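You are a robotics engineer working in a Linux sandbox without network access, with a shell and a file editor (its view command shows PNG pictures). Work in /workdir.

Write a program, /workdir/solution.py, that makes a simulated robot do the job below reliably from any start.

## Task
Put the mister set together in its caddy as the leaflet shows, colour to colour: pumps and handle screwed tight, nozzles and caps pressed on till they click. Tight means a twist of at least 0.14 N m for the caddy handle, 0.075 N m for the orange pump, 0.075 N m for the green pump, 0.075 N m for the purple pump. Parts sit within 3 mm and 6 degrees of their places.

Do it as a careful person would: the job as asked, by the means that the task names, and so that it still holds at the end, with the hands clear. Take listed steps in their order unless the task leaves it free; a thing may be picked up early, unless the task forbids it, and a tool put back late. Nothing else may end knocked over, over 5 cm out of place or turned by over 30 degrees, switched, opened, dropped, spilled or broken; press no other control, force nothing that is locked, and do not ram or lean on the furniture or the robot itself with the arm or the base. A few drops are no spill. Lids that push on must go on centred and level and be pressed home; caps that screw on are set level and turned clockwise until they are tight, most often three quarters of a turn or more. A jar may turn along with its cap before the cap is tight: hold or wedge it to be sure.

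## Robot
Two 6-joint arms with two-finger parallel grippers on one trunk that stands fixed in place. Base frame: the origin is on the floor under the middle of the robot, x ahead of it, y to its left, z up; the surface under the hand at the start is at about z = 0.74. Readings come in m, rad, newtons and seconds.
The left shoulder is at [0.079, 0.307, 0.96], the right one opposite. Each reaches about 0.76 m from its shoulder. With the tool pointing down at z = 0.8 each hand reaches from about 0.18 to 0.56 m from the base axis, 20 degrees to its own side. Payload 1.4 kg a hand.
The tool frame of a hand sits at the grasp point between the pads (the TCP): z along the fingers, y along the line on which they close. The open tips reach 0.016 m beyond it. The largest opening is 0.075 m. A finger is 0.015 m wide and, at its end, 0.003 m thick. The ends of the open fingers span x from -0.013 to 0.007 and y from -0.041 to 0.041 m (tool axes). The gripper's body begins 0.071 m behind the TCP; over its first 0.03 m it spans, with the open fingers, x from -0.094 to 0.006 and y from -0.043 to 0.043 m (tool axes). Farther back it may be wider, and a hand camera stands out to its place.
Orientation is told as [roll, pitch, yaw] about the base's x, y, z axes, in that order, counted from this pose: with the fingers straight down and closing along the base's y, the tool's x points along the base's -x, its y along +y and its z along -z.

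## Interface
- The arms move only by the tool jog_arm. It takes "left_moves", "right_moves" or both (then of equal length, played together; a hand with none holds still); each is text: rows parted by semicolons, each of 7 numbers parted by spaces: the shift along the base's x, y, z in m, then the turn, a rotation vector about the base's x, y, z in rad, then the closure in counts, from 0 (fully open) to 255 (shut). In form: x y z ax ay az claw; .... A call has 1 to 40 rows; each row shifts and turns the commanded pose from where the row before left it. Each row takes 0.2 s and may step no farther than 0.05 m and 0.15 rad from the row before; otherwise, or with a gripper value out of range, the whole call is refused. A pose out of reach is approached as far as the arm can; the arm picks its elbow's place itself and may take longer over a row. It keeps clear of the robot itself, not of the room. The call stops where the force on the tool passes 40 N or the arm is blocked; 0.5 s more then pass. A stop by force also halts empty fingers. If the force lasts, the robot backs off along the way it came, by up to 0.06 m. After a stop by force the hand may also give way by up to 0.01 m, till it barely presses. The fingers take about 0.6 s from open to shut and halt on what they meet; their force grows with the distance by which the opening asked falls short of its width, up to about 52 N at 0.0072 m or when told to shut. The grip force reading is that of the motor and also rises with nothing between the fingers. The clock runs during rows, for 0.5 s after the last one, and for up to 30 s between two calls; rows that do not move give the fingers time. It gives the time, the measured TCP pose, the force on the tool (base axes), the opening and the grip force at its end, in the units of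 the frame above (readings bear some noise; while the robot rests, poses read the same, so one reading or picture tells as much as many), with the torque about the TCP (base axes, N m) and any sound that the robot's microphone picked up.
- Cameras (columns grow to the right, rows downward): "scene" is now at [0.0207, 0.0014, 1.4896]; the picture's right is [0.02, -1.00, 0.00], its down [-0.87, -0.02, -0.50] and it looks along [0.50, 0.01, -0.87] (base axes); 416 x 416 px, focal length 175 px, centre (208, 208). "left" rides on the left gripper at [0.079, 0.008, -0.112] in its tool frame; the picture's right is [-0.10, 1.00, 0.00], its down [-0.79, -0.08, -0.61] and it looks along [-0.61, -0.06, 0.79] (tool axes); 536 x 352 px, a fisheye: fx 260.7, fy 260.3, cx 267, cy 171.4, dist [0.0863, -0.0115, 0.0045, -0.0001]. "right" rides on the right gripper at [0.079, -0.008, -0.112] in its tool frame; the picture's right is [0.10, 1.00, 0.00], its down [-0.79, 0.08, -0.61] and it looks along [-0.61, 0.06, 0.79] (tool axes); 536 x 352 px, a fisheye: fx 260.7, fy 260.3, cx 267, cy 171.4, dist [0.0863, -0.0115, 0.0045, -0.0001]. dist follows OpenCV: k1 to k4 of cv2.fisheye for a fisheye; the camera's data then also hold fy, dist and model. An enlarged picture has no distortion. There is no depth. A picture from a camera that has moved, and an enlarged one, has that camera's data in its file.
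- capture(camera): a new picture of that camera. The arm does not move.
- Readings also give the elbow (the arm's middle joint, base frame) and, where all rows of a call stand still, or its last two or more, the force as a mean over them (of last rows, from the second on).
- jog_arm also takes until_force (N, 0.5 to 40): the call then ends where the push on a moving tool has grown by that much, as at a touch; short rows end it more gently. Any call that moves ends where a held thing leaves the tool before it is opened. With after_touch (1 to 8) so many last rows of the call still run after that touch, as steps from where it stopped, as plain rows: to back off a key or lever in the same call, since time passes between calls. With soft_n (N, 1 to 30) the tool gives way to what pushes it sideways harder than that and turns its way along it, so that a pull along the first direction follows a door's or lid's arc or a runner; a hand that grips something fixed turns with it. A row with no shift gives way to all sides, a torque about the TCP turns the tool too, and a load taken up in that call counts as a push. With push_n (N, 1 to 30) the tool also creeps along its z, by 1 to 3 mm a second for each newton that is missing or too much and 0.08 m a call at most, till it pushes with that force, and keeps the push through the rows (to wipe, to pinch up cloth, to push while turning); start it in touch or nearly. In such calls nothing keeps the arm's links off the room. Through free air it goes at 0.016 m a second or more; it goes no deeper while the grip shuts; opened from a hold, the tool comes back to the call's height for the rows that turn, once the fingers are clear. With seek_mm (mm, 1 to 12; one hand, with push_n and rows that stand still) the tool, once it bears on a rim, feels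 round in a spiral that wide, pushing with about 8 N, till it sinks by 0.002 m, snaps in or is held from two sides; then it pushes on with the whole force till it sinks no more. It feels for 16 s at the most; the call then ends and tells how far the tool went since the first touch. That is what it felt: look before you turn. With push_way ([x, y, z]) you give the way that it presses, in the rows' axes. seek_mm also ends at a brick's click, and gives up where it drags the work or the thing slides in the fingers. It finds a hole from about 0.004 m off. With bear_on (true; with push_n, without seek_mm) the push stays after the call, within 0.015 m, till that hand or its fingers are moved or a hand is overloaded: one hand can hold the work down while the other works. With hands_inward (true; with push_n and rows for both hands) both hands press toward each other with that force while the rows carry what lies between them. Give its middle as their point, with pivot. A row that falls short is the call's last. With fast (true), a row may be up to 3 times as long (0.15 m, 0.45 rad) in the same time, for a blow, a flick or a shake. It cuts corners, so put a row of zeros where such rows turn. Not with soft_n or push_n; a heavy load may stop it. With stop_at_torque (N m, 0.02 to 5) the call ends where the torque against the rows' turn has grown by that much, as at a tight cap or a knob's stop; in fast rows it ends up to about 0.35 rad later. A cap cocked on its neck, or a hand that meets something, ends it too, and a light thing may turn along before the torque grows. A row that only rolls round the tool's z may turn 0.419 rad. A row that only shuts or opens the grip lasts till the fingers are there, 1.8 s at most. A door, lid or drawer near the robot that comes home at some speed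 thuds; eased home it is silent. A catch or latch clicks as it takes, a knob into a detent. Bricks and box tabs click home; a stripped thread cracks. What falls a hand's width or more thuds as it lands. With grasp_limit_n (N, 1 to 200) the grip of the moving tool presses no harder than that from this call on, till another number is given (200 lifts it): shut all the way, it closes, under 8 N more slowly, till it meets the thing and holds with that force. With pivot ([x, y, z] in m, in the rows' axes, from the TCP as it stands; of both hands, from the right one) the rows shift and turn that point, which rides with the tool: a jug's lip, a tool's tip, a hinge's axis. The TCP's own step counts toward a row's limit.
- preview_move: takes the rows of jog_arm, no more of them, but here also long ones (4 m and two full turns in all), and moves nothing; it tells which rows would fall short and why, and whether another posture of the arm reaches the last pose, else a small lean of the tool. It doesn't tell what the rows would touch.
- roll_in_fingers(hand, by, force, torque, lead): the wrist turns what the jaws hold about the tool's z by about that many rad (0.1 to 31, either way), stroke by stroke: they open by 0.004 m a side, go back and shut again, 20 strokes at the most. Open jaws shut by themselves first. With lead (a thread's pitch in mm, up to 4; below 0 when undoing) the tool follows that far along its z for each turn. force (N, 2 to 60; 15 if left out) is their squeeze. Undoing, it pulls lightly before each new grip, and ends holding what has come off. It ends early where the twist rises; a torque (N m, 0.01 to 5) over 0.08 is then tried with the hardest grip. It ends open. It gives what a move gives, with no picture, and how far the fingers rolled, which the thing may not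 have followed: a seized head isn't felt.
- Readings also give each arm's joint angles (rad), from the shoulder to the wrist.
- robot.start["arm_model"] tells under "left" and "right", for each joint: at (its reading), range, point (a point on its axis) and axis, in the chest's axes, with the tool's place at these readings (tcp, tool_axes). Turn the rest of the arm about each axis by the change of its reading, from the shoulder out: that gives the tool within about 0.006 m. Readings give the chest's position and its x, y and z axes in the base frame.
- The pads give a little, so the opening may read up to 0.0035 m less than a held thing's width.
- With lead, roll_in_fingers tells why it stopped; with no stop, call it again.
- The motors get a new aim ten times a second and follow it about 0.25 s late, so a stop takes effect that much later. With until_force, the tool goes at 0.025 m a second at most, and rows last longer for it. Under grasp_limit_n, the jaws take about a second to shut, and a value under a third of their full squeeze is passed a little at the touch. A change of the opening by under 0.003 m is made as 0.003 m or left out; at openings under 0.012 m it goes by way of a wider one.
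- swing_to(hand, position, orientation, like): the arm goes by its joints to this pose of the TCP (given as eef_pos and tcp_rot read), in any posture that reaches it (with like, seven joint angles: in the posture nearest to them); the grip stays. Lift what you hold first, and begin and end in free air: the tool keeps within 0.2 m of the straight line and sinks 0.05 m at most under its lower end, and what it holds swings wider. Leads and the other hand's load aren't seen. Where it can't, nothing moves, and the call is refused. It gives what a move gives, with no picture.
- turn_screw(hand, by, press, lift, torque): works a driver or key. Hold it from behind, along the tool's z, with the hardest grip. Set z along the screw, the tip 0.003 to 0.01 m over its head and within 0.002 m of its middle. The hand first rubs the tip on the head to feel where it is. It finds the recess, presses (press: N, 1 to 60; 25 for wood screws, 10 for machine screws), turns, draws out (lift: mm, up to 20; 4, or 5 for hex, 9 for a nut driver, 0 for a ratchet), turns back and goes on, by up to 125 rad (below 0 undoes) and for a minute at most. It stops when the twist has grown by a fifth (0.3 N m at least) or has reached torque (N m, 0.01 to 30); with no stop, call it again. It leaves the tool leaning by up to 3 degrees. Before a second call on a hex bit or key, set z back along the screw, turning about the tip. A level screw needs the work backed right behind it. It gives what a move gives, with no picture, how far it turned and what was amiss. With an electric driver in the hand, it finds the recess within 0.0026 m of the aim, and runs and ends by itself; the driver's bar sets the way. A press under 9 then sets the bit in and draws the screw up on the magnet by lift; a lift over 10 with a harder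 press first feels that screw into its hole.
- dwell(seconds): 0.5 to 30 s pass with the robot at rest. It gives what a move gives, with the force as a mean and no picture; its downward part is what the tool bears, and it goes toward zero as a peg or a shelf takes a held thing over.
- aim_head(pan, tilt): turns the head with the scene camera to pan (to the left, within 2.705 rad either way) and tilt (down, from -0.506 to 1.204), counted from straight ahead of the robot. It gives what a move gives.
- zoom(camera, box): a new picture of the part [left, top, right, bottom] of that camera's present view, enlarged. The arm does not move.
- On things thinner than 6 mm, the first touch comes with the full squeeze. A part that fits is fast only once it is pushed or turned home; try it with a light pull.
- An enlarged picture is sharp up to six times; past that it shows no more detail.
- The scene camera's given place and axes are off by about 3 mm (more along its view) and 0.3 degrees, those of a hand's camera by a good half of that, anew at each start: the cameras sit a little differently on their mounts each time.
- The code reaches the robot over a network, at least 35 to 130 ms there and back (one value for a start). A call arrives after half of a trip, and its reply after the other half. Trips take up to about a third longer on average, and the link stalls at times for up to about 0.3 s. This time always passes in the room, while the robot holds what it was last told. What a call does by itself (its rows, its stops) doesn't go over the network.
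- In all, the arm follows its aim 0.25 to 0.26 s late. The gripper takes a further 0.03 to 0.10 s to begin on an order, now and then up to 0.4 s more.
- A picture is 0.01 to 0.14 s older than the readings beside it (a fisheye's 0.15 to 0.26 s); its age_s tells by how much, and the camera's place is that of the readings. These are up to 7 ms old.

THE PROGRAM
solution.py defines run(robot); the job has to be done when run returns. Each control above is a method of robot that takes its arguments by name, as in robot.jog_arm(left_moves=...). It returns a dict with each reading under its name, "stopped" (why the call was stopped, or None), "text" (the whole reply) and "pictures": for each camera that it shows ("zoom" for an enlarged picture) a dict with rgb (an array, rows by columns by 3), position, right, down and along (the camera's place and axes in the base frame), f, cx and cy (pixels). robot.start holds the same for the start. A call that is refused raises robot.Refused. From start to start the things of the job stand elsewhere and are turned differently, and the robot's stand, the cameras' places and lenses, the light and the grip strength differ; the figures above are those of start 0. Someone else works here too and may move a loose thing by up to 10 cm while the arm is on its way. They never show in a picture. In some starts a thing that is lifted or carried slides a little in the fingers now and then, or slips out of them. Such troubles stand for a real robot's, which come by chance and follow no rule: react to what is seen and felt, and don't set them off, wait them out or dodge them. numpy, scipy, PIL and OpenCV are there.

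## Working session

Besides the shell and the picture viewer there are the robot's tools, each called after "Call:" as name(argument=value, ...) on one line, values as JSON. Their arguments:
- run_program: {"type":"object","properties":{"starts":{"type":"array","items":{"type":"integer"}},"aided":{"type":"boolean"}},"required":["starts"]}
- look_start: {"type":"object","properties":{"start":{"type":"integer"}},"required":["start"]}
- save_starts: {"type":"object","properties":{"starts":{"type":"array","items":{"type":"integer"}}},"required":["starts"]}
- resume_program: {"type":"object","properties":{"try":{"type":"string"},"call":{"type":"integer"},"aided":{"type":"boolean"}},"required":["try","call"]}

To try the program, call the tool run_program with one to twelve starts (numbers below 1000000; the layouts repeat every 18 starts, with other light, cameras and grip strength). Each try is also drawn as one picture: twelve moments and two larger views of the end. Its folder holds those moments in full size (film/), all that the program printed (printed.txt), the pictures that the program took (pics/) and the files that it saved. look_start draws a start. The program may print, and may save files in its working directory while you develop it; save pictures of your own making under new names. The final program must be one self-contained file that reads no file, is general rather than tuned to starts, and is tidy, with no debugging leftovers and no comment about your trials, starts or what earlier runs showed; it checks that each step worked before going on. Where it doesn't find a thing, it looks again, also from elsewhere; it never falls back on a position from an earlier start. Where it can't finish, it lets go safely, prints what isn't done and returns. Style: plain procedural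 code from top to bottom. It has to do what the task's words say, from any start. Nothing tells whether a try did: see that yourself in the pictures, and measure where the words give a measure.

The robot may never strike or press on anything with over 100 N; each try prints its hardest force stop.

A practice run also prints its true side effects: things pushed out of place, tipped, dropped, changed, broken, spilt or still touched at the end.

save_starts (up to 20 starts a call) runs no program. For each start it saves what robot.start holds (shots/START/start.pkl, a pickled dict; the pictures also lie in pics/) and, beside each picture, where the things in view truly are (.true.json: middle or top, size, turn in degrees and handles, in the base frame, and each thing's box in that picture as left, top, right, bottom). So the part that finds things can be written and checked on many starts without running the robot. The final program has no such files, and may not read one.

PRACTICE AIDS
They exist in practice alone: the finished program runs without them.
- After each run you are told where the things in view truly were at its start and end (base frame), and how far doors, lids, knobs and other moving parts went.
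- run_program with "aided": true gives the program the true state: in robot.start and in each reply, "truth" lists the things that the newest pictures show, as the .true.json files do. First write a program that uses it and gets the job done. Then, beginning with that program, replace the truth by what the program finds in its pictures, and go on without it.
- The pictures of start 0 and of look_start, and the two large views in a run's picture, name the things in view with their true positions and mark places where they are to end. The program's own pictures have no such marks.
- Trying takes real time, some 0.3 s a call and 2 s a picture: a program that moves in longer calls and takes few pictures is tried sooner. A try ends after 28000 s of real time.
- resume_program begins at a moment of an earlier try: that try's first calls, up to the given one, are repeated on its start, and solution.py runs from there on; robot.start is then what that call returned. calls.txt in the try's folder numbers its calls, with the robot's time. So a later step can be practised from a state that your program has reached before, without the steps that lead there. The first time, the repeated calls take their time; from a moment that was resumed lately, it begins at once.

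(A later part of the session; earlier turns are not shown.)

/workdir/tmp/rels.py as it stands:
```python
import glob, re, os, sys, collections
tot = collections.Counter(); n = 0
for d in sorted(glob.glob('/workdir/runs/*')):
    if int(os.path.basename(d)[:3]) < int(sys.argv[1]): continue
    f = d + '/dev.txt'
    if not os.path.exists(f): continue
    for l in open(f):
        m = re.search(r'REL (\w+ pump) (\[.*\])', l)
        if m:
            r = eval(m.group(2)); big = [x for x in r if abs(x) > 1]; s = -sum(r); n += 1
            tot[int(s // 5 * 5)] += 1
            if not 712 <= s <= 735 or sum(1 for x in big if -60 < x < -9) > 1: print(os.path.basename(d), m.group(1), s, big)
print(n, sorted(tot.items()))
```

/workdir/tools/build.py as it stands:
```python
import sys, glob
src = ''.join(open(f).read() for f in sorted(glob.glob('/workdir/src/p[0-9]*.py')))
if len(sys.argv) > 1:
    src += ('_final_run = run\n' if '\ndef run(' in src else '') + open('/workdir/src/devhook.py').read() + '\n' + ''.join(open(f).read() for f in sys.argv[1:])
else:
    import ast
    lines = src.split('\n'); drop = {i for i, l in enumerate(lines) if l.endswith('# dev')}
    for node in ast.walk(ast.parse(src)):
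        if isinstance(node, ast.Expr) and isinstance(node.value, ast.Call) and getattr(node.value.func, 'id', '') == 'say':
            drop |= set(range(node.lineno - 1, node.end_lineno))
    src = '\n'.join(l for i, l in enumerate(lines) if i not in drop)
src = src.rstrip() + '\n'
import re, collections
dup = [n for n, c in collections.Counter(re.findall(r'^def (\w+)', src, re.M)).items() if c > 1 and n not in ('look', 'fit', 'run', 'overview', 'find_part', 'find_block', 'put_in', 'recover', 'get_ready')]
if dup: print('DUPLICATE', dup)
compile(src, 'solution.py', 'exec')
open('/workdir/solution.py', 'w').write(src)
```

Call:
run_program(starts=[278,281,282,283,284,285,286,287,288,289,290,291], aided=true)

```text
start 278: the program ran to its end; ended at 1890 s after 1088 calls; force stops 0; side effects: none; picture: runs/078_start278/film.png
truly, at the start (base frame, m): bamboo caddy middle [0.525, 0.025, 0.76], turned -90.0 degrees; orange bottle middle [0.492, 0.398, 0.782], turned -18.0 degrees; green bottle middle [0.497, 0.251, 0.782], turned 122.0 degrees; purple bottle middle [0.385, 0.134, 0.782], turned 77.0 degrees; refill funnel middle [0.645, -0.251, 0.813], turned -172.0 degrees; caddy handle middle [0.431, 0.342, 0.812], turned -158.0 degrees; orange pump middle [0.442, -0.11, 0.753], turned -124.0 degrees; orange nozzle middle [0.402, -0.004, 0.747], turned -23.0 degrees; orange cap middle [0.368, 0.25, 0.754], turned -169.0 degrees; green pump middle [0.648, -0.014, 0.753], turned -147.0 degrees; green nozzle middle [0.406, -0.124, 0.747], turned 127.0 degrees; green cap middle [0.456, 0.174, 0.754], turned 70.0 degrees; purple pump middle [0.577, -0.133, 0.753], turned 77.0 degrees; purple nozzle middle [0.366, 0.021, 0.747], turned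 -107.0 degrees; purple cap middle [0.377, 0.321, 0.754], turned -8.0 degrees; pump holder middle [0.641, -0.225, 0.775], turned -82.0 degrees
truly, at the end (base frame, m): bamboo caddy middle [0.526, 0.027, 0.76], turned -88.0 degrees; orange bottle middle [0.485, 0.065, 0.791], turned 145.0 degrees; green bottle middle [0.563, 0.068, 0.791], turned -98.0 degrees; purple bottle middle [0.566, -0.01, 0.791], turned 9.0 degrees; refill funnel middle [0.489, -0.013, 0.77], turned -148.0 degrees; caddy handle middle [0.526, 0.027, 0.841], turned -180.0 degrees; orange pump middle [0.485, 0.065, 0.81], turned 27.0 degrees; orange nozzle middle [0.485, 0.065, 0.853], turned 0.0 degrees; orange cap middle [0.485, 0.065, 0.852], turned 170.0 degrees; green pump middle [0.563, 0.068, 0.81], turned -47.0 degrees; green nozzle middle [0.563, 0.068, 0.852], turned 158.0 degrees; green cap middle [0.563, 0.068, 0.852], turned 72.0 degrees; purple pump middle [0.566, -0.01, 0.81], turned 124.0 degrees; purple nozzle middle [0.566, -0.01, 0.853], turned -93.0 degrees; purple cap middle [0.566, -0.01, 0.852], turned -54.0 degrees; pink mailer right front ear middle [0.369, 0.735, 0.741], turned to -0.0 degrees (shut 90.0, open 0.0)
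truly, parts that move: pink mailer right front ear turns from 90 (shut) to 0 (open) degrees: -0 at the start, -0 to -0 on the way, -0 at the end
The mister set is together.

start 281: the program ran to its end; ended at 2023 s after 1144 calls; force stops 0; side effects: none; picture: runs/078_start281/film.png
truly, at the start (base frame, m): bamboo caddy middle [0.463, 0.229, 0.76], turned 88.0 degrees; orange bottle middle [0.339, 0.263, 0.782], turned -127.0 degrees; green bottle middle [0.39, 0.458, 0.782], turned 126.0 degrees; purple bottle middle [0.364, 0.359, 0.782], turned 6.0 degrees; refill funnel middle [0.555, -0.146, 0.813], turned -180.0 degrees; caddy handle middle [0.535, 0.482, 0.812], turned -143.0 degrees; orange pump middle [0.496, -0.246, 0.753], turned 147.0 degrees; orange nozzle middle [0.365, 0.007, 0.747], turned -144.0 degrees; orange cap middle [0.641, 0.3, 0.754], turned -46.0 degrees; green pump middle [0.464, -0.038, 0.753], turned -69.0 degrees; green nozzle middle [0.49, 0.059, 0.747], turned 58.0 degrees; green cap middle [0.623, 0.129, 0.754], turned 58.0 degrees; purple nozzle middle [0.373, 0.122, 0.747], turned 118.0 degrees; purple cap middle [0.49, 0.354, 0.754], turned -109.0 degrees; pump holder middle [0.555, -0.12, 0.775], turned -90.0 degrees
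truly, at the end (base frame, m): bamboo caddy middle [0.462, 0.229, 0.76], turned 87.0 degrees; orange bottle middle [0.499, 0.189, 0.791], turned 27.0 degrees; green bottle middle [0.421, 0.192, 0.791], turned -113.0 degrees; purple bottle middle [0.424, 0.27, 0.791], turned -54.0 degrees; refill funnel middle [0.503, 0.267, 0.77], turned -105.0 degrees; caddy handle middle [0.462, 0.229, 0.841], turned -175.0 degrees; orange pump middle [0.499, 0.189, 0.81], turned 19.0 degrees; orange nozzle middle [0.499, 0.189, 0.852], turned -110.0 degrees; orange cap middle [0.499, 0.189, 0.852], turned -59.0 degrees; green pump middle [0.421, 0.192, 0.81], turned 40.0 degrees; green nozzle middle [0.421, 0.192, 0.852], turned 57.0 degrees; green cap middle [0.421, 0.192, 0.852], turned 50.0 degrees; purple pump middle [0.424, 0.27, 0.81], turned 121.0 degrees; purple nozzle middle [0.424, 0.27, 0.852], turned 128.0 degrees; purple cap middle [0.424, 0.27, 0.852], turned -117.0 degrees
The mister set is together.

start 282: the program ran to its end; ended at 2190 s after 1268 calls; force stops 0; side effects: none; picture: runs/078_start282/film.png
truly, at the start (base frame, m): bamboo caddy middle [0.465, 0.11, 0.76], turned -88.0 degrees; orange bottle middle [0.406, 0.298, 0.782], turned 81.0 degrees; green bottle middle [0.473, 0.259, 0.782], turned 139.0 degrees; purple bottle middle [0.508, 0.351, 0.782], turned -157.0 degrees; refill funnel middle [0.563, -0.258, 0.813], turned -177.0 degrees; caddy handle middle [0.575, 0.304, 0.812], turned -144.0 degrees; orange pump middle [0.447, -0.166, 0.755], turned 12.0 degrees; orange nozzle middle [0.391, -0.112, 0.747], turned -34.0 degrees; orange cap middle [0.342, 0.267, 0.754], turned 69.0 degrees; green pump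 middle [0.448, -0.343, 0.753], turned -1.0 degrees; green nozzle middle [0.439, -0.144, 0.747], turned -125.0 degrees; green cap middle [0.494, -0.037, 0.754], turned -56.0 degrees; purple pump middle [0.603, -0.182, 0.761], turned -109.0 degrees; purple nozzle middle [0.658, -0.039, 0.747], turned -18.0 degrees; purple cap middle [0.624, 0.126, 0.754], turned 110.0 degrees; pump holder middle [0.562, -0.232, 0.775], turned -87.0 degrees
truly, at the end (base frame, m): bamboo caddy middle [0.465, 0.11, 0.76], turned -88.0 degrees; orange bottle middle [0.424, 0.147, 0.791], turned -141.0 degrees; green bottle middle [0.502, 0.151, 0.791], turned -76.0 degrees; purple bottle middle [0.505, 0.072, 0.791], turned -80.0 degrees; refill funnel middle [0.428, 0.069, 0.77], turned -136.0 degrees; caddy handle middle [0.465, 0.11, 0.841], turned 168.0 degrees; orange pump middle [0.424, 0.147, 0.81], turned 12.0 degrees; orange nozzle middle [0.424, 0.147, 0.852], turned -12.0 degrees; orange cap middle [0.424, 0.147, 0.852], turned 48.0 degrees; green pump middle [0.502, 0.151, 0.81], turned 33.0 degrees; green nozzle middle [0.502, 0.151, 0.852], turned -92.0 degrees; green cap middle [0.502, 0.151, 0.852], turned -36.0 degrees; purple pump middle [0.505, 0.072, 0.81], turned -1.0 degrees; purple cap middle [0.505, 0.072, 0.852], turned 148.0 degrees; pink mailer right front ear middle [0.369, 0.735, 0.741], turned to -0.0 degrees (shut 90.0, open 0.0)
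truly, parts that move: pink mailer right front ear turns from 90 (shut) to 0 (open) degrees: -0 at the start, -0 to -0 on the way, -0 at the end
Trouble: the purple cap is held up on its way down
Trouble: the left arm stopped: stopped in row 5 (left hand): the held thing left the tool; the commanded pose is now the measured one
The mister set is together.

start 283: the program ran to its end; ended at 1986 s after 1091 calls; force stops 0; side effects: none; picture: runs/078_start283/film.png
truly, at the start (base frame, m): bamboo caddy middle [0.421, 0.117, 0.76], turned -164.0 degrees; orange bottle middle [0.454, 0.347, 0.782], turned -114.0 degrees; green bottle middle [0.531, 0.493, 0.782], turned -153.0 degrees; purple bottle middle [0.433, 0.456, 0.782], turned 15.0 degrees; refill funnel middle [0.543, -0.146, 0.813], turned 166.0 degrees; caddy handle middle [0.354, 0.487, 0.812], turned 162.0 degrees; orange pump middle [0.603, -0.214, 0.753], turned 173.0 degrees; orange nozzle middle [0.414, -0.232, 0.747], turned 110.0 degrees; orange cap middle [0.357, 0.248, 0.754], turned 165.0 degrees; green pump middle [0.383, -0.205, 0.753], turned 143.0 degrees; green cap middle [0.376, 0.337, 0.754], turned 10.0 degrees; purple pump middle [0.441, -0.157, 0.752], turned -154.0 degrees; purple nozzle middle [0.448, -0.075, 0.747], turned 82.0 degrees; purple cap middle [0.534, 0.295, 0.754], turned 44.0 degrees; soap box middle [0.415, 0.635, 0.748], turned -84.0 degrees; pump holder middle [0.549, -0.121, 0.775], turned -104.0 degrees
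truly, at the end (base frame, m): bamboo caddy middle [0.421, 0.117, 0.76], turned -164.0 degrees; orange bottle middle [0.447, 0.166, 0.791], turned 6.0 degrees; green bottle middle [0.47, 0.091, 0.791], turned -47.0 degrees; purple bottle middle [0.394, 0.07, 0.791], turned 118.0 degrees; refill funnel middle [0.373, 0.144, 0.77], turned -160.0 degrees; caddy handle middle [0.421, 0.117, 0.841], turned 102.0 degrees; orange pump middle [0.447, 0.166, 0.81], turned 2.0 degrees; orange nozzle middle [0.447, 0.166, 0.852], turned 150.0 degrees; orange cap middle [0.447, 0.166, 0.852], turned 151.0 degrees; green pump middle [0.47, 0.091, 0.81], turned 160.0 degrees; green cap middle [0.47, 0.091, 0.852], turned -34.0 degrees; purple pump middle [0.394, 0.07, 0.81], turned -145.0 degrees; purple nozzle middle [0.394, 0.07, 0.852], turned 92.0 degrees; purple cap middle [0.394, 0.07, 0.852], turned 6.0 degrees
The mister set is together.

start 284: the program ran to its end; ended at 1834 s after 1101 calls; force stops 0; side effects: none; picture: runs/078_start284/film.png
truly, at the start (base frame, m): bamboo caddy middle [0.47, 0.062, 0.76], turned -8.0 degrees; orange bottle middle [0.507, 0.195, 0.782], turned 8.0 degrees; green bottle middle [0.607, 0.23, 0.782], turned -35.0 degrees; purple bottle middle [0.453, 0.295, 0.782], turned -145.0 degrees; refill funnel middle [0.494, -0.305, 0.813], turned 176.0 degrees; caddy handle middle [0.535, 0.284, 0.812], turned 147.0 degrees; orange pump middle [0.341, -0.349, 0.753], turned 86.0 degrees; orange nozzle middle [0.608, -0.405, 0.747], turned -70.0 degrees; orange cap middle [0.295, 0.184, 0.754], turned -178.0 degrees; green pump middle [0.397, -0.218, 0.753], turned -72.0 degrees; green nozzle middle [0.286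, -0.04, 0.747], turned 75.0 degrees; green cap middle [0.343, 0.091, 0.754], turned 108.0 degrees; purple pump middle [0.538, -0.173, 0.753], turned -122.0 degrees; purple nozzle middle [0.402, -0.442, 0.747], turned 94.0 degrees; purple cap middle [0.553, 0.342, 0.754], turned -136.0 degrees; soap box middle [0.415, 0.485, 0.748], turned -84.0 degrees
truly, at the end (base frame, m): bamboo caddy middle [0.471, 0.063, 0.76], turned -7.0 degrees; orange bottle middle [0.427, 0.029, 0.791], turned 138.0 degrees; green bottle middle [0.438, 0.106, 0.791], turned -74.0 degrees; purple bottle middle [0.514, 0.097, 0.791], turned 128.0 degrees; refill funnel middle [0.506, 0.02, 0.77], turned -146.0 degrees; caddy handle middle [0.471, 0.063, 0.841], turned 117.0 degrees; orange pump middle [0.427, 0.029, 0.81], turned 25.0 degrees; orange nozzle middle [0.427, 0.029, 0.853], turned -39.0 degrees; orange cap middle [0.427, 0.029, 0.852], turned -167.0 degrees; green pump middle [0.438, 0.106, 0.81], turned -137.0 degrees; green nozzle middle [0.438, 0.106, 0.852], turned 109.0 degrees; green cap middle [0.438, 0.106, 0.852], turned 127.0 degrees; purple pump middle [0.514, 0.097, 0.81], turned 178.0 degrees; purple nozzle middle [0.514, 0.097, 0.852], turned 158.0 degrees; purple cap middle [0.514, 0.097, 0.852], turned -83.0 degrees; pink mailer right front ear middle [0.319, 0.685, 0.741], turned to -0.0 degrees (shut 90.0, open 0.0)
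truly, parts that move: pink mailer right front ear turns from 90 (shut) to 0 (open) degrees: -0 at the start, -0 to -0 on the way, -0 at the end
The mister set is together.

start 285: the program ran to its end; ended at 2103 s after 1200 calls; force stops 0; side effects: none; picture: runs/078_start285/film.png
truly, at the start (base frame, m): bamboo caddy middle [0.543, -0.009, 0.76], turned 15.0 degrees; orange bottle middle [0.341, 0.37, 0.782], turned -180.0 degrees; green bottle middle [0.621, 0.269, 0.782], turned -129.0 degrees; purple bottle middle [0.343, 0.266, 0.782], turned 3.0 degrees; refill funnel middle [0.482, -0.311, 0.813], turned 174.0 degrees; caddy handle middle [0.426, 0.344, 0.812], turned 177.0 degrees; orange pump middle [0.527, -0.36, 0.753], turned -137.0 degrees; orange nozzle middle [0.638, -0.179, 0.747], turned -40.0 degrees; orange cap middle [0.289, -0.071, 0.754], turned -70.0 degrees; green pump middle [0.333, -0.171, 0.753], turned 27.0 degrees; green nozzle middle [0.312, -0.132, 0.747], turned 4.0 degrees; green cap middle [0.339, -0.051, 0.754], turned -155.0 degrees; purple pump middle [0.562, -0.153, 0.753], turned 30.0 degrees; purple nozzle middle [0.329, -0.364, 0.747], turned -33.0 degrees; purple cap middle [0.415, 0.061, 0.754], turned 56.0 degrees; pump holder middle [0.485, -0.285, 0.775], turned -96.0 degrees
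truly, at the end (base frame, m): bamboo caddy middle [0.543, -0.009, 0.76], turned 16.0 degrees; orange bottle middle [0.515, -0.057, 0.791], turned 94.0 degrees; green bottle middle [0.496, 0.018, 0.791], turned -7.0 degrees; purple bottle middle [0.57, 0.038, 0.791], turned -36.0 degrees; refill funnel middle [0.591, -0.036, 0.77], turned -154.0 degrees; caddy handle middle [0.543, -0.009, 0.841], turned 121.0 degrees; orange pump middle [0.515, -0.057, 0.81], turned 160.0 degrees; orange nozzle middle [0.515, -0.057, 0.853], turned 10.0 degrees; orange cap middle [0.515, -0.057, 0.852], turned -96.0 degrees; green pump middle [0.496, 0.018, 0.81], turned -69.0 degrees; green nozzle middle [0.496, 0.018, 0.852], turned 31.0 degrees; green cap middle [0.496, 0.018, 0.852], turned -139.0 degrees; purple pump middle [0.57, 0.038, 0.81], turned -15.0 degrees; purple cap middle [0.57, 0.038, 0.852], turned 66.0 degrees; pink mailer right front ear middle [0.319, 0.685, 0.741], turned to -0.0 degrees (shut 90.0, open 0.0); pink mailer right inner wall middle [0.405, 0.606, 0.741], turned to 0.0 degrees (shut 90.0, open 0.0)
truly, parts that move: pink mailer right front ear turns from 90 (shut) to 0 (open) degrees: -0 at the start, -0 to -0 on the way, -0 at the end; pink mailer right inner wall turns from 90 (shut) to 0 (open) degrees: 0 at the start, 0 to 0 on the way, 0 at the end
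The mister set is together.

start 286: the program ran to its end; ended at 2069 s after 1221 calls; force stops 0; side effects: none; picture: runs/078_start286/film.png
truly, at the start (base frame, m): bamboo caddy middle [0.532, 0.126, 0.76], turned -94.0 degrees; orange bottle middle [0.54, -0.051, 0.782], turned 113.0 degrees; green bottle middle [0.669, 0.017, 0.782], turned 75.0 degrees; purple bottle middle [0.439, 0.409, 0.782], turned -44.0 degrees; refill funnel middle [0.62, -0.305, 0.813], turned -176.0 degrees; caddy handle middle [0.656, 0.382, 0.812], turned 143.0 degrees; orange pump middle [0.499, -0.386, 0.753], turned 116.0 degrees; orange nozzle middle [0.504, -0.137, 0.747], turned 66.0 degrees; orange cap middle [0.651, 0.076, 0.754], turned -56.0 degrees; green pump middle [0.435, -0.249, 0.753], turned 176.0 degrees; green nozzle middle [0.413, -0.162, 0.747], turned -172.0 degrees; green cap middle [0.402, 0.091, 0.754], turned -144.0 degrees; purple pump middle [0.507, -0.226, 0.753], turned -19.0 degrees; purple nozzle middle [0.454, -0.128, 0.747], turned 50.0 degrees; purple cap middle [0.451, -0.074, 0.754], turned -169.0 degrees; soap box middle [0.515, 0.485, 0.748], turned -84.0 degrees
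truly, at the end (base frame, m): bamboo caddy middle [0.534, 0.127, 0.76], turned -94.0 degrees; orange bottle middle [0.497, 0.168, 0.791], turned 130.0 degrees; green bottle middle [0.575, 0.164, 0.791], turned -148.0 degrees; purple bottle middle [0.571, 0.086, 0.791], turned 86.0 degrees; refill funnel middle [0.493, 0.091, 0.77], turned -136.0 degrees; caddy handle middle [0.534, 0.127, 0.841], turned 104.0 degrees; orange pump middle [0.497, 0.168, 0.81], turned -148.0 degrees; orange nozzle middle [0.497, 0.168, 0.852], turned 92.0 degrees; orange cap middle [0.497, 0.168, 0.852], turned -49.0 degrees; green pump middle [0.575, 0.164, 0.81], turned 26.0 degrees; green nozzle middle [0.575, 0.164, 0.852], turned -139.0 degrees; green cap middle [0.575, 0.164, 0.852], turned -125.0 degrees; purple pump middle [0.571, 0.086, 0.81], turned -30.0 degrees; purple nozzle middle [0.571, 0.086, 0.853], turned 35.0 degrees; purple cap middle [0.571, 0.086, 0.852], turned -144.0 degrees
Trouble: the right arm stopped: stopped in row 5 (right hand): the held thing left the tool; the commanded pose is now the measured one
The mister set is together.

start 287: the program ran to its end; ended at 1943 s after 1082 calls; force stops 0; side effects: none; picture: runs/078_start287/film.png
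truly, at the start (base frame, m): bamboo caddy middle [0.34, 0.116, 0.76], turned -165.0 degrees; orange bottle middle [0.679, 0.47, 0.782], turned 142.0 degrees; green bottle middle [0.328, 0.515, 0.782], turned 76.0 degrees; purple bottle middle [0.51, 0.39, 0.782], turned 3.0 degrees; refill funnel middle [0.522, -0.079, 0.813], turned 172.0 degrees; caddy handle middle [0.388, 0.422, 0.812], turned 168.0 degrees; orange pump middle [0.436, 0.035, 0.753], turned 153.0 degrees; orange nozzle middle [0.379, -0.017, 0.747], turned 43.0 degrees; orange cap middle [0.542, 0.152, 0.754], turned -152.0 degrees; green pump middle [0.612, -0.068, 0.753], turned 40.0 degrees; green cap middle [0.471, 0.248, 0.754], turned -45.0 degrees; purple pump middle [0.444, -0.167, 0.753], turned -123.0 degrees; purple nozzle middle [0.486, 0.186, 0.747], turned 1.0 degrees; purple cap middle [0.518, 0.528, 0.754], turned 62.0 degrees; long blue tile middle [0.471, -0.592, 0.744], turned -94.0 degrees; long brown tile middle [0.471, -0.7, 0.744], turned -94.0 degrees
truly, at the end (base frame, m): bamboo caddy middle [0.34, 0.116, 0.76], turned -165.0 degrees; orange bottle middle [0.366, 0.165, 0.791], turned -82.0 degrees; green bottle middle [0.387, 0.089, 0.791], turned 10.0 degrees; purple bottle middle [0.312, 0.069, 0.791], turned 118.0 degrees; refill funnel middle [0.292, 0.143, 0.77], turned -147.0 degrees; caddy handle middle [0.34, 0.116, 0.841], turned 112.0 degrees; orange pump middle [0.366, 0.165, 0.81], turned 162.0 degrees; orange nozzle middle [0.366, 0.165, 0.852], turned 41.0 degrees; orange cap middle [0.366, 0.165, 0.852], turned -160.0 degrees; green pump middle [0.387, 0.089, 0.81], turned -14.0 degrees; green cap middle [0.387, 0.089, 0.852], turned -77.0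 degrees; purple pump middle [0.312, 0.069, 0.81], turned 98.0 degrees; purple nozzle middle [0.312, 0.069, 0.852], turned -25.0 degrees; purple cap middle [0.312, 0.069, 0.852], turned 12.0 degrees
Trouble: the green pump is not in the hand as it should be
The mister set is together.

start 288: the program ran to its end; ended at 2056 s after 1121 calls; force stops 0; side effects: none; picture: runs/078_start288/film.png
truly, at the start (base frame, m): bamboo caddy middle [0.485, -0.008, 0.76], turned -175.0 degrees; orange bottle middle [0.542, 0.135, 0.782], turned 167.0 degrees; green bottle middle [0.446, 0.251, 0.782], turned 158.0 degrees; purple bottle middle [0.431, 0.403, 0.782], turned -9.0 degrees; refill funnel middle [0.461, -0.332, 0.813], turned -158.0 degrees; caddy handle middle [0.313, 0.251, 0.812], turned -164.0 degrees; orange pump middle [0.52, -0.453, 0.753], turned -14.0 degrees; orange nozzle middle [0.391, -0.151, 0.747], turned -151.0 degrees; orange cap middle [0.365, 0.131, 0.754], turned -11.0 degrees; green pump middle [0.373, -0.296, 0.752], turned -130.0 degrees; green nozzle middle [0.346, 0.044, 0.747], turned 33.0 degrees; green cap middle [0.353, 0.189, 0.754], turned -174.0 degrees; purple pump middle [0.563, -0.38, 0.753], turned -179.0 degrees; purple nozzle middle [0.534, -0.159, 0.747], turned 21.0 degrees; purple cap middle [0.288, 0.333, 0.754], turned 92.0 degrees; pump holder middle [0.451, -0.307, 0.775], turned -68.0 degrees
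truly, at the end (base frame, m): bamboo caddy middle [0.485, -0.007, 0.76], turned -174.0 degrees; orange bottle middle [0.52, 0.036, 0.791], turned -54.0 degrees; green bottle middle [0.527, -0.043, 0.791], turned -55.0 degrees; purple bottle middle [0.45, -0.049, 0.791], turned 103.0 degrees; refill funnel middle [0.442, 0.028, 0.77], turned -114.0 degrees; caddy handle middle [0.485, -0.007, 0.841], turned 172.0 degrees; orange pump middle [0.52, 0.036, 0.81], turned 29.0 degrees; orange nozzle middle [0.52, 0.036, 0.852], turned -123.0 degrees; orange cap middle [0.52, 0.036, 0.852], turned -17.0 degrees; green pump middle [0.527, -0.043, 0.81], turned -42.0 degrees; green nozzle middle [0.527, -0.043, 0.852], turned 13.0 degrees; green cap middle [0.527, -0.043, 0.852], turned 151.0 degrees; purple pump middle [0.45, -0.049, 0.81], turned -10.0 degrees; purple nozzle middle [0.45, -0.049, 0.852], turned 43.0 degrees; purple cap middle [0.45, -0.049, 0.852], turned 109.0 degrees; pink mailer right front ear middle [0.319, 0.685, 0.741], turned to -0.0 degrees (shut 90.0, open 0.0)
truly, parts that move: pink mailer right front ear turns from 90 (shut) to 0 (open) degrees: -0 at the start, -0 to -0 on the way, -0 at the end
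The mister set is together.

start 289: the program ran to its end; ended at 2127 s after 1167 calls; force stops 0; side effects: none; picture: runs/078_start289/film.png
truly, at the start (base frame, m): bamboo caddy middle [0.504, -0.034, 0.76], turned 28.0 degrees; orange bottle middle [0.417, 0.13, 0.782], turned -135.0 degrees; green bottle middle [0.659, 0.29, 0.782], turned -103.0 degrees; purple bottle middle [0.528, 0.127, 0.782], turned 159.0 degrees; refill funnel middle [0.605, -0.296, 0.813], turned 180.0 degrees; caddy handle middle [0.543, 0.338, 0.812], turned 155.0 degrees; orange pump middle [0.383, -0.207, 0.753], turned -95.0 degrees; orange cap middle [0.537, 0.282, 0.754], turned -68.0 degrees; green pump middle [0.725, -0.35, 0.752], turned 128.0 degrees; green nozzle middle [0.433, -0.201, 0.747], turned -93.0 degrees; green cap middle [0.437, 0.307, 0.754], turned -2.0 degrees; purple pump middle [0.388, -0.365, 0.755], turned 81.0 degrees; purple nozzle middle [0.389, -0.391, 0.747], turned 147.0 degrees; purple cap middle [0.416, 0.239, 0.754], turned 2.0 degrees; soap box middle [0.515, 0.485, 0.748], turned -84.0 degrees; pump holder middle [0.605, -0.27, 0.775], turned -90.0 degrees
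truly, at the end (base frame, m): bamboo caddy middle [0.504, -0.031, 0.76], turned 31.0 degrees; orange bottle middle [0.49, -0.084, 0.791], turned 7.0 degrees; green bottle middle [0.45, -0.017, 0.791], turned -2.0 degrees; purple bottle middle [0.518, 0.022, 0.791], turned -52.0 degrees; refill funnel middle [0.557, -0.045, 0.77], turned -149.0 degrees; caddy handle middle [0.504, -0.031, 0.841], turned 105.0 degrees; orange pump middle [0.49, -0.084, 0.81], turned 8.0 degrees; orange cap middle [0.49, -0.084, 0.852], turned -169.0 degrees; green pump middle [0.45, -0.017, 0.81], turned -52.0 degrees; green nozzle middle [0.45, -0.017, 0.852], turned -69.0 degrees; green cap middle [0.45, -0.017, 0.852], turned -43.0 degrees; purple pump middle [0.518, 0.022, 0.81], turned 2.0 degrees; purple nozzle middle [0.518, 0.022, 0.852], turned -164.0 degrees; purple cap middle [0.518, 0.022, 0.852], turned -15.0 degrees
truly, parts that move: pink mailer right front ear turns from 90 (shut) to 0 (open) degrees: -0 at the start, -0 to -0 on the way, -0 at the end
Trouble: the fingers have missed the green pump
Trouble: the green pump keeps moving
The mister set is together.

start 290: the program ran to its end; ended at 1961 s after 1102 calls; force stops 0; side effects: none; picture: runs/078_start290/film.png
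truly, at the start (base frame, m): bamboo caddy middle [0.412, 0.24, 0.76], turned -41.0 degrees; orange bottle middle [0.327, 0.467, 0.782], turned -143.0 degrees; green bottle middle [0.332, 0.36, 0.782], turned 36.0 degrees; purple bottle middle [0.532, 0.301, 0.782], turned -102.0 degrees; refill funnel middle [0.691, 0.051, 0.813], turned -147.0 degrees; caddy handle middle [0.091, 0.492, 0.812], turned -148.0 degrees; orange pump middle [0.467, 0.093, 0.753], turned -159.0 degrees; orange nozzle middle [0.503, -0.054, 0.747], turned -170.0 degrees; orange cap middle [0.247, 0.357, 0.754], turned -112.0 degrees; green pump middle [0.433, 0.022, 0.753], turned -105.0 degrees; green nozzle middle [0.302, 0.299, 0.747], turned 65.0 degrees; green cap middle [0.377, 0.44, 0.754], turned -42.0 degrees; purple pump middle [0.627, -0.007, 0.753], turned 34.0 degrees; purple nozzle middle [0.662, 0.251, 0.747], turned -109.0 degrees; purple cap middle [0.43, 0.395, 0.754], turned 92.0 degrees; mister leaflet middle [0.552, 0.515, 0.873], turned -39.0 degrees
truly, at the end (base frame, m): bamboo caddy middle [0.412, 0.239, 0.76], turned -40.0 degrees; orange bottle middle [0.356, 0.234, 0.791], turned -33.0 degrees; green bottle middle [0.406, 0.294, 0.791], turned -177.0 degrees; purple bottle middle [0.466, 0.244, 0.791], turned 45.0 degrees; refill funnel middle [0.416, 0.185, 0.77], turned -148.0 degrees; caddy handle middle [0.412, 0.239, 0.841], turned 155.0 degrees; orange pump middle [0.356, 0.234, 0.81], turned -23.0 degrees; orange nozzle middle [0.356, 0.234, 0.853], turned -133.0 degrees; orange cap middle [0.356, 0.234, 0.852], turned 172.0 degrees; green pump middle [0.406, 0.294, 0.81], turned -86.0 degrees; green nozzle middle [0.406, 0.294, 0.852], turned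 43.0 degrees; green cap middle [0.406, 0.294, 0.852], turned -64.0 degrees; purple pump middle [0.466, 0.244, 0.81], turned -56.0 degrees; purple nozzle middle [0.466, 0.244, 0.853], turned -93.0 degrees; purple cap middle [0.466, 0.244, 0.852], turned 76.0 degrees; soap box middle [0.021, 0.566, 0.748], turned -39.0 degrees
The mister set is together.

start 291: the program ran to its end; ended at 1981 s after 1100 calls; force stops 0; side effects: none; picture: runs/078_start291/film.png
truly, at the start (base frame, m): bamboo caddy middle [0.487, 0.127, 0.76], turned 5.0 degrees; orange bottle middle [0.364, 0.498, 0.782], turned 76.0 degrees; green bottle middle [0.328, 0.414, 0.782], turned -35.0 degrees; purple bottle middle [0.349, 0.238, 0.782], turned -6.0 degrees; refill funnel middle [0.516, -0.18, 0.813], turned -178.0 degrees; caddy handle middle [0.44, 0.383, 0.812], turned -163.0 degrees; orange pump middle [0.395, -0.269, 0.753], turned 145.0 degrees; orange nozzle middle [0.636, -0.159, 0.747], turned 1.0 degrees; orange cap middle [0.386, 0.326, 0.754], turned -66.0 degrees; green pump middle [0.591, -0.096, 0.752], turned -112.0 degrees; green nozzle middle [0.433, -0.026, 0.747], turned -72.0 degrees; green cap middle [0.601, 0.278, 0.754], turned 10.0 degrees; purple pump middle [0.467, -0.205, 0.761], turned 74.0 degrees; purple nozzle middle [0.367, -0.157, 0.747], turned -180.0 degrees; purple cap middle [0.338, 0.1, 0.754], turned 32.0 degrees; pump holder middle [0.515, -0.154, 0.775], turned -88.0 degrees
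truly, at the end (base frame, m): bamboo caddy middle [0.487, 0.128, 0.76], turned 6.0 degrees; orange bottle middle [0.452, 0.085, 0.791], turned 176.0 degrees; green bottle middle [0.444, 0.162, 0.791], turned 83.0 degrees; purple bottle middle [0.522, 0.171, 0.791], turned 144.0 degrees; refill funnel middle [0.53, 0.094, 0.77], turned -151.0 degrees; caddy handle middle [0.487, 0.128, 0.841], turned 169.0 degrees; orange pump middle [0.452, 0.085, 0.81], turned 1.0 degrees; orange nozzle middle [0.452, 0.085, 0.852], turned -11.0 degrees; orange cap middle [0.452, 0.085, 0.852], turned -47.0 degrees; green pump middle [0.444, 0.162, 0.81], turned -25.0 degrees; green nozzle middle [0.444, 0.162, 0.853], turned -64.0 degrees; green cap middle [0.444, 0.162, 0.852], turned -10.0 degrees; purple pump middle [0.522, 0.171, 0.81], turned -12.0 degrees; purple nozzle middle [0.522, 0.171, 0.852], turned -131.0 degrees; purple cap middle [0.522, 0.171, 0.852], turned 56.0 degrees
The mister set is together.
```

```bash
cd /workdir && python3 tools/build.py; for d in runs/078_*; do echo $d $(grep -c INJECT $d/dev.txt) inj, caught: $(grep "CAUGHT" $d/dev.txt | awk '{print $5":"$6}' | tr '\n' ' '); done; grep -h "TRUE" runs/078_*/dev.txt | grep -o "bottle up.*" | sort | uniq -c; python3 tmp/rels.py 78 | tail -15; grep "TROUBLE" runs/078_*/dev.txt | cut -c1-260
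```

```text
runs/078_start278 5 inj, caught: nozzle:True nozzle:False nozzle:True nozzle:True cap:False cap:False cap:False
runs/078_start281 6 inj, caught: nozzle:True nozzle:True nozzle:True cap:False cap:False cap:False
runs/078_start282 4 inj, caught: nozzle:False nozzle:True cap:False cap:False cap:False
runs/078_start283 3 inj, caught: nozzle:True cap:False cap:False
runs/078_start284 4 inj, caught: nozzle:True nozzle:True cap:False cap:False
runs/078_start285 6 inj, caught: nozzle:True nozzle:True nozzle:True cap:False cap:False cap:False
runs/078_start286 6 inj, caught: nozzle:True nozzle:True nozzle:True cap:False cap:False cap:False
runs/078_start287 6 inj, caught: nozzle:True nozzle:True nozzle:True cap:False cap:False cap:False
runs/078_start288 5 inj, caught: nozzle:True nozzle:False nozzle:True cap:False cap:False
runs/078_start289 6 inj, caught: nozzle:True nozzle:False nozzle:True cap:False cap:False cap:False
runs/078_start290 5 inj, caught: nozzle:False nozzle:True cap:False cap:False cap:False
runs/078_start291 5 inj, caught: nozzle:True nozzle:True nozzle:False cap:False cap:False
    231 bottle up 0
      8 bottle up 1
      4 bottle up 10
      4 bottle up 11
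      1 bottle up 12
      1 bottle up 13
      1 bottle up 3
      2 bottle up 5
      6 bottle up 6
      5 bottle up 7
      2 bottle up 8
      5 bottle up 9
36 [(715, 8), (720, 28)]
runs/078_start282/dev.txt:[936 1675s] TROUBLE the purple cap is held up on its way down ['attempt', 'put_in', 'put_in', 'set_on_seat', 'enter', 'go_to']
runs/078_start282/dev.txt:[1085 1866s] TROUBLE the left arm stopped: stopped in row 5 (left hand): the held thing left the tool; the commanded pose is now the measured one ['attempt', 'put_in', 'put_in', 'pick', 'lift', 'follow', 'send']
runs/078_start286/dev.txt:[415 705s] TROUBLE the right arm stopped: stopped in row 5 (right hand): the held thing left the tool; the commanded pose is now the measured one ['attempt', 'put_in', 'put_in', 'pick', 'lift', 'follow', 'send']
runs/078_start287/dev.txt:[377 717s] TROUBLE the green pump is not in the hand as it should be ['attempt', 'put_in', 'put_in', 'pick', 'check_load']
runs/078_start289/dev.txt:[504 958s] TROUBLE the fingers have missed the green pump ['attempt', 'put_in', 'put_in', 'pick', 'grasp']
runs/078_start289/dev.txt:[536 1019s] TROUBLE the green pump keeps moving ['attempt', 'put_in', 'put_in', 'pick', 'grasp']
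```

```bash
cd /workdir && grep -h "REL" runs/078_*/dev.txt | python3 -c "
import sys,re,collections
c=collections.defaultdict(list)
for l in sys.stdin:
    c['handle' if 'handle' in l else 'pump'].append(-sum(eval(l[l.rindex('['):])))
for k,v in c.items(): print(k, sorted(v))
"; cat tmp/rels.py; grep -n "TROUBLE the purple cap" -B28 -A14 runs/078_start282/dev.txt | cut -c1-170
```

```text
pump [719, 719, 719, 719, 719, 719, 719, 719, 720, 720, 720, 720, 720, 720, 720, 720, 720, 720, 720, 720, 720, 720, 720, 720, 720, 720, 720, 720, 720, 721, 721, 721, 721, 721, 721, 721]
handle [1437, 1438, 1439, 1440, 1440, 1440, 1440, 1440, 1440, 1440, 1440, 1441]
import glob, re, os, sys, collections
tot = collections.Counter(); n = 0
for d in sorted(glob.glob('/workdir/runs/*')):
    if int(os.path.basename(d)[:3]) < int(sys.argv[1]): continue
    f = d + '/dev.txt'
    if not os.path.exists(f): continue
    for l in open(f):
        m = re.search(r'REL (\w+ pump) (\[.*\])', l)
        if m:
            r = eval(m.group(2)); big = [x for x in r if abs(x) > 1]; s = -sum(r); n += 1
            tot[int(s // 5 * 5)] += 1
            if not 712 <= s <= 735 or sum(1 for x in big if -60 < x < -9) > 1: print(os.path.basename(d), m.group(1), s, big)
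print(n, sorted(tot.items()))
824-[921 1652s]   fit v163 l bottle+pump+nozzle 0.93 n161 [ 1.1  0.9 -0.5] [-0.9  0.9  0. ]
825-[921 1652s]    seen height 8.2 beyond -0.1 across -1.1 dep 25
826-[921 1652s]    TRUE [-2.  0. 69.] bottle up 0
827-[922 1655s]    press 3 [0.2, -0.7, 5.7] height 5.1
828-[923 1656s]    press 6 [2.1, -1.4, 8.7] height 4.2
829-[924 1657s]    press 9 [-0.9, 0.2, 11.4] height 2.5
830-[925 1657s]   fit v164 l cap 0.94 n82 [-0.3  0.   0.1] [ 0.1 -0.1  0. ]
831-[925 1657s]   fit v164 l bottle+pump+nozzle 0.92 n158 [ 1.9  2.5 -3.3] [0.2 0.3 0. ]
832-[925 1657s]    seen height 8.0 beyond -0.7 across -1.2 dep 23
833-[925 1657s]    TRUE [-2.  0. 69.] bottle up 0
834-[927 1658s]   fit v165 l cap 0.96 n80 [-0.3  0.1  0.1] [-0.1 -0.1 -0. ]
835-[927 1658s]   fit v165 l bottle+pump+nozzle 0.94 n159 [ 0.6 -0.5 -0.2] [0.1 0.6 0. ]
836-[927 1658s]    seen height 7.9 beyond -0.8 across -1.2 dep 23
837-[927 1658s]    TRUE [-1.  0. 69.] bottle up 0
838-[929 1660s]   fit v166 l cap 0.94 n67 [-0.2 -0.1  0.1] [ 0.6 -0.1  0. ]
839-[929 1660s]   fit v166 l bottle+pump+nozzle 0.94 n192 [ 0.4 -0.1  1.3] [-0.5  0.3  0. ]
840-[929 1660s]   fit v166 l bottle+pump+nozzle 0.93 n192 [  0.5  -0.  -10.7] [-0.5  0.4  0. ]
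841-[929 1660s]    seen height 22.8 beyond 4.0 across -0.5 dep 24
842-[929 1660s]    TRUE lifted [ 0.  0. 83.] bottle up 0
843-[929 1660s]   attempt purple cap 1 correction 0.2 0.3
844-[930 1663s]    plunge to 28.0 miss [-1.03 -2.05  0.68] trim [-0.21 -2.39  1.19]
845-[931 1663s]   fit v167 l cap 1.00 n64 [-0.3  0.   0.1] [-0.1  0.4 -0. ]
846-[931 1663s]   fit v167 l bottle+pump+nozzle 0.94 n137 [ 0.1  1.1 -0.3] [-0.3  0.1 -0. ]
847-[932 1666s]    plunge to 12.8 miss [ 3.56 -4.45  8.15] trim [ 0.1  -1.78  0.99]
848-[933 1668s]    plunge to 12.8 miss [ 5.51 -5.2   8.03] trim [-1.68  0.45 -3.09]
849-[934 1670s]    plunge to 12.8 miss [ 4.13 -4.19  7.03] trim [-4.44  3.05 -7.1 ]
850-[935 1672s]    plunge to 12.8 miss [ 5.04 -4.41  6.89] trim [ -6.51   5.15 -10.62]
851-[936 1675s]    plunge to 12.8 miss [ 5.83 -3.8   6.54] trim [ -9.03   7.35 -14.07]
852:[936 1675s] TROUBLE the purple cap is held up on its way down ['attempt', 'put_in', 'put_in', 'set_on_seat', 'enter', 'go_to']
853-[939 1677s]   fit v168 l cap 0.99 n131 [-0.2 -0.   0. ] [-0.1  0.2 -0. ]
854-[948 1683s]   fit v169 s caddy 1.00 n104 [ 0.5 -1.   0. ] [-0.   0.   0.3]
855-[948 1683s]   block caddy 1.00
856-[948 1683s]   fit v169 s rack 0.99 n121 [-0.  0.  0.] [ 0.  0. -0.]
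857-[948 1683s]   block rack 0.99
858-[948 1683s]   fit v169 s leaflet 0.89 n93 [ 0. -0.  0.] [ 0. -0. -0.]
859-[948 1683s]   block leaflet 0.89
860-[948 1683s]   fit v169 s cap 1.00 n29 [-0.  -0.  -0.1] [ 0. -0. -0.]
861-[948 1683s]   fit v169 s handle 1.00 n49 [-0.  -0.1 -0.1] [ 0. -0.  0.]
862-[948 1683s] CHECKPOINT purple_cap_948 call 948
863-[948 1683s]  put: cost 2.0 seat [-0.  0.  1.]
864-[951 1692s]   fit v170 l caddy 1.00 n36 [ 0.7 -0.2 -0.2] [-0.  -0.  -0.2]
865-[952 1692s]   fit v171 l cap 0.98 n58 [-0.2  0.1  0.1] [-0. -0. -0.]
866-[952 1692s]   fit v171 l bottle+pump+nozzle 0.95 n119 [-0.1  1.5 -0.2] [-0.2 -0.1  0. ]
```

```bash
cd /workdir && grep -n "TROUBLE the fingers have missed" -B22 -A70 runs/078_start289/dev.txt | cut -c1-190
```

```text
343-[474 900s]   fit v75 r bottle 0.93 n72 [ 0.2  1.5 -0.5] [-0.  -0.1 -0. ]
344-[474 900s]   fit v75 r pump 0.97 n76 [ 0.1 -0.1  0.1] [-0.5  0.2 -0. ]
345-[474 900s]   fit v75 r pump 0.97 n76 [ 0.1 -0.1  0.3] [-0.4  0.1  0. ]
346-[474 900s]   inspect orange pump off [ 0.1  -0.06  0.11] tilt 0.5 share 0.97
347-[478 909s]    stroke grip 45 push 24: turned 107 twist 0.183 None at [-3.95 -0.02 -3.63] F [-2.1, -1.7, 24.1]
348-[485 926s]    stroke grip 45 push 24: turned 106 twist 0.154 None at [-2.57 -0.49 -3.07] F [-2.2, -2.1, 23.9]
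349-[489 934s]   fit v76 r bottle 0.96 n71 [ 0.3  1.2 -0.5] [-0.1  0.  -0. ]
350-[489 934s]   fit v76 r pump 0.96 n71 [ 0.1 -0.1  0.4] [-0.5  0.1  0. ]
351-[489 934s]   fit v76 r pump 0.96 n71 [ 0.1 -0.1  0.3] [-0.5  0.1 -0. ]
352-[489 934s]   inspect orange pump off [ 0.14 -0.08  0.39] tilt 0.6 share 0.96
353-[492 937s]   fit v77 r caddy 0.99 n153 [0.1 1.3 0.3] [ 0.   0.  -0.2]
354-[492 937s]   REL orange pump [1, -106, -106, -106, -105, -107, -107, -84, 1, -1, 1, -1]
355-[492 937s] DONE orange pump (array([-16., -52.,  50.]), 0, [0.504, -0.033, 0.76], 28.0) cpu 47
356-[492 937s] CHECKPOINT green_pump_492 call 492
357-[496 942s]    try v78 green pump 0.91
358-[496 942s]   found green pump 0.91 [ 758.73 -322.9   750.93] [-0.77 -0.64  0.07]
359-[496 942s]  plan green pump right lean 40 span 3 roll 0.00 open 13 grasp 33.6 total 51.2
360-[500 951s]   fit v79 r pump 0.90 n93 [ 1.2 -0.5 -0.4] [ 0.  -1.3 -0.1]
361-[501 953s]    reach miss [ 0.28 -1.04  0.42]
362-[502 955s]    reach miss [-0.38 -2.86  1.12]
363-[503 956s]    width 6.4
364-[504 958s]    width 6.4
365:[504 958s] TROUBLE the fingers have missed the green pump ['attempt', 'put_in', 'put_in', 'pick', 'grasp']
366-[520 971s]   fit v80 s caddy 1.00 n114 [-0.4 -0.3  0. ] [-0.  -0.   0.1]
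367-[520 971s]   block caddy 1.00
368-[520 971s]   fit v80 s rack 0.99 n131 [-0. -0.  0.] [0. 0. 0.]
369-[520 971s]   block rack 0.99
370-[520 971s]   fit v80 s leaflet 0.93 n74 [ 0. -0.  0.] [ 0.  0. -0.]
371-[520 971s]   block leaflet 0.93
372-[520 971s]   fit v80 s nozzle 1.00 n27 [ 0.  -0.1  0. ] [-0.  0.  0.]
373-[520 971s]   fit v80 s nozzle 1.00 n28 [0.1 0.1 0. ] [-0.  0.  0.]
374-[520 971s]   fit v80 s nozzle 1.00 n28 [-0.1 -0.   0. ] [ 0. -0.  0.]
375-[520 971s]   fit v80 s cap 1.00 n29 [ 0.  -0.2 -0.1] [ 0. -0. -0.]
376-[520 971s]   fit v80 s cap 1.00 n29 [ 0.1 -0.1 -0. ] [-0.  0. -0.]
377-[520 971s]   fit v80 s cap 1.00 n28 [ 0.  -0.1 -0. ] [-0.  0. -0.]
378-[520 971s]   fit v80 s handle 0.94 n53 [ 0.  -0.1 -0. ] [0. 0. 0.]
379-[520 971s]    try v80 green pump 0.80
380-[520 971s]   found green pump 0.80 [ 760.6  -324.57  752.42] [-0.81 -0.59  0.03]
381-[520 971s] CHECKPOINT green_pump_520 call 520
382-[524 993s]    try v81 green pump 0.90
383-[524 993s]   found green pump 0.90 [ 758.62 -323.57  751.19] [-0.79 -0.61  0.06]
384-[524 993s]  plan green pump right lean 38 span 3 roll 0.00 open 13 grasp 42.2 total 60.1
385-[528 1004s]   fit v82 r pump 0.94 n93 [ 1.  -0.  -0.4] [-0.   2.   0.8]
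386-[528 1004s]  plan green pump right lean 55 span 3 roll 0.00 open 13 grasp 42.6 total 59.2
387-[532 1011s]   fit v83 r pump 0.78 n120 [-1.1 -0.4  0.3] [-0.   1.2 -0.3]
388-[532 1011s]  plan green pump right lean 53 span 27 roll 0.00 open 37 grasp 37.1 total 53.8
389-[536 1019s]   fit v84 r pump 0.90 n116 [0.3 0.4 0.1] [-0.  -1.   0.1]
390-[536 1019s] TROUBLE the green pump keeps moving ['attempt', 'put_in', 'put_in', 'pick', 'grasp']
391-[550 1028s]   fit v85 s caddy 1.00 n113 [0. 0. 0.] [ 0. -0.  0.]
392-[550 1028s]   block caddy 1.00
393-[550 1028s]   fit v85 s rack 1.00 n131 [-0.1 -0.1  0. ] [ 0.   0.  -0.1]
394-[550 1028s]   block rack 1.00
395-[550 1028s]   fit v85 s leaflet 0.93 n74 [0.  0.1 0. ] [0. 0. 0.]
396-[550 1028s]   block leaflet 0.93
397-[550 1028s]   fit v85 s pump 0.80 n49 [-0.4 -0.3  0.1] [-0.  -1.  -2.5]
398-[550 1028s]   fit v85 s nozzle 1.00 n27 [ 0.  -0.1 -0. ] [-0.  0.  0.]
399-[550 1028s]   fit v85 s nozzle 1.00 n28 [0.1 0.  0. ] [-0.  0. -0.]
400-[550 1028s]   fit v85 s nozzle 1.00 n28 [-0.1 -0.1  0. ] [0. 0. 0.]
401-[550 1028s]   fit v85 s cap 1.00 n29 [-0.  -0.1 -0.1] [ 0. -0.  0.]
402-[550 1028s]   fit v85 s cap 1.00 n29 [ 0.1 -0.1 -0. ] [-0.  0. -0.]
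403-[550 1028s]   fit v85 s cap 1.00 n28 [ 0. -0. -0.] [ 0.  0. -0.]
404-[550 1028s]   fit v85 s handle 0.94 n53 [ 0.1 -0.  -0. ] [0. 0. 0.]
405-[550 1028s] CHECKPOINT green_pump_550 call 550
406-[550 1028s]  plan green pump right lean 40 span 3 roll 0.00 open 23 grasp 38.6 total 56.3
407-[554 1042s]   fit v86 r pump 0.92 n95 [ 1.7  0.5 -0.6] [-0.  -0.6  0. ]
408-[554 1042s]  plan green pump right lean 40 span 3 roll 0.00 open 13 grasp 42.5 total 60.2
409-[558 1048s]   fit v87 r pump 0.95 n92 [-0.3  0.2  0.3] [-0.   0.4  0.1]
410-[559 1050s]    reach miss [ 0.22 -1.32  0.77]
411-[560 1052s]    reach miss [ 0.09 -5.43  0.77]
412-[561 1052s]    reach miss [ 0.64 -2.64  0.69]
413-[565 1057s]  put: cost 17.6 [480.8  118.88 754.37] [-0.8 -0.6  0. ]
414-[575 1078s]   fit v90 r pump 0.85 n95 [-1.   0.9  0.3] [-0.  -3.3 -0.2]
415-[575 1078s]  plan green pump left lean -60 span 27 roll 0.00 open 47 grasp 1.9 total 6.3
416-[580 1097s]   fit v91 l pump 0.83 n141 [-1.7 -1.1 -0. ] [-0.  -1.5 -0.1]
417-[581 1099s]    reach miss [-1.41  0.57 -0.75]
418-[582 1100s]    reach miss [ 0.03 -0.52 -1.76]
419-[586 1105s]   fit v92 l pump 0.92 n192 [-0.6  0.4  0.2] [ 0.   2.9 -0.3]
420-[586 1105s]  put: cost 4.8 seat [-0.  0.  1.]
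421-[589 1114s]   fit v93 l caddy 0.00 n7 [0. 0. 0.] [ 0.  0. -0.]
422-[590 1114s]   fit v94 l pump 0.96 n107 [ 0.1 -0.1  0.1] [ 0.3 -0.2 -0. ]
423-[590 1114s]   fit v94 l bottle 0.89 n35 [-0.6 -0.6 -0.5] [ 0.1 -0.   0. ]
424-[590 1114s]   attempt green pump 0 correction 0.0 0.0
425-[591 1116s]    plunge to 78.2 miss [-2.34  0.52 -2.34] trim [0. 0. 0.]
426-[592 1119s]    plunge to 71.2 miss [-0.35 -1.09 -0.9 ] trim [ 2.34 -0.52  2.34]
427-[593 1119s]   fit v95 l pump 0.96 n109 [ 0.  0. -0.] [-0. -0. -0.]
428-[593 1119s]   fit v95 l bottle 0.86 n49 [-0.1 -0.8 -0.4] [ 0. -0.  0.]
429-[594 1122s]    plunge to 57.2 miss [-0.7   0.42  0.42] trim [2.62 0.35 3.05]
430-[595 1124s]    plunge to 41.2 miss [-0.37  0.02  0.05] trim [2.62 0.35 3.05]
431-[596 1127s]    plunge to 14.7 miss [-0.91  1.07  0.08] trim [2.62 0.35 3.05]
432-[597 1130s]    plunge to 14.7 miss [0.63 0.21 0.41] trim [ 3.08 -0.19  3.01]
433-[598 1132s]    plunge to 14.7 miss [-0.07  0.69 -0.11] trim [ 2.76 -0.3   2.81]
434-[599 1134s]    plunge to 14.7 miss [-0.15  0.77 -0.65] trim [ 2.79 -0.64  2.87]
435-[600 1137s]    plunge to 14.7 miss [ 1.28 -0.42  0.09] trim [ 2.87 -1.03  3.2 ]
```

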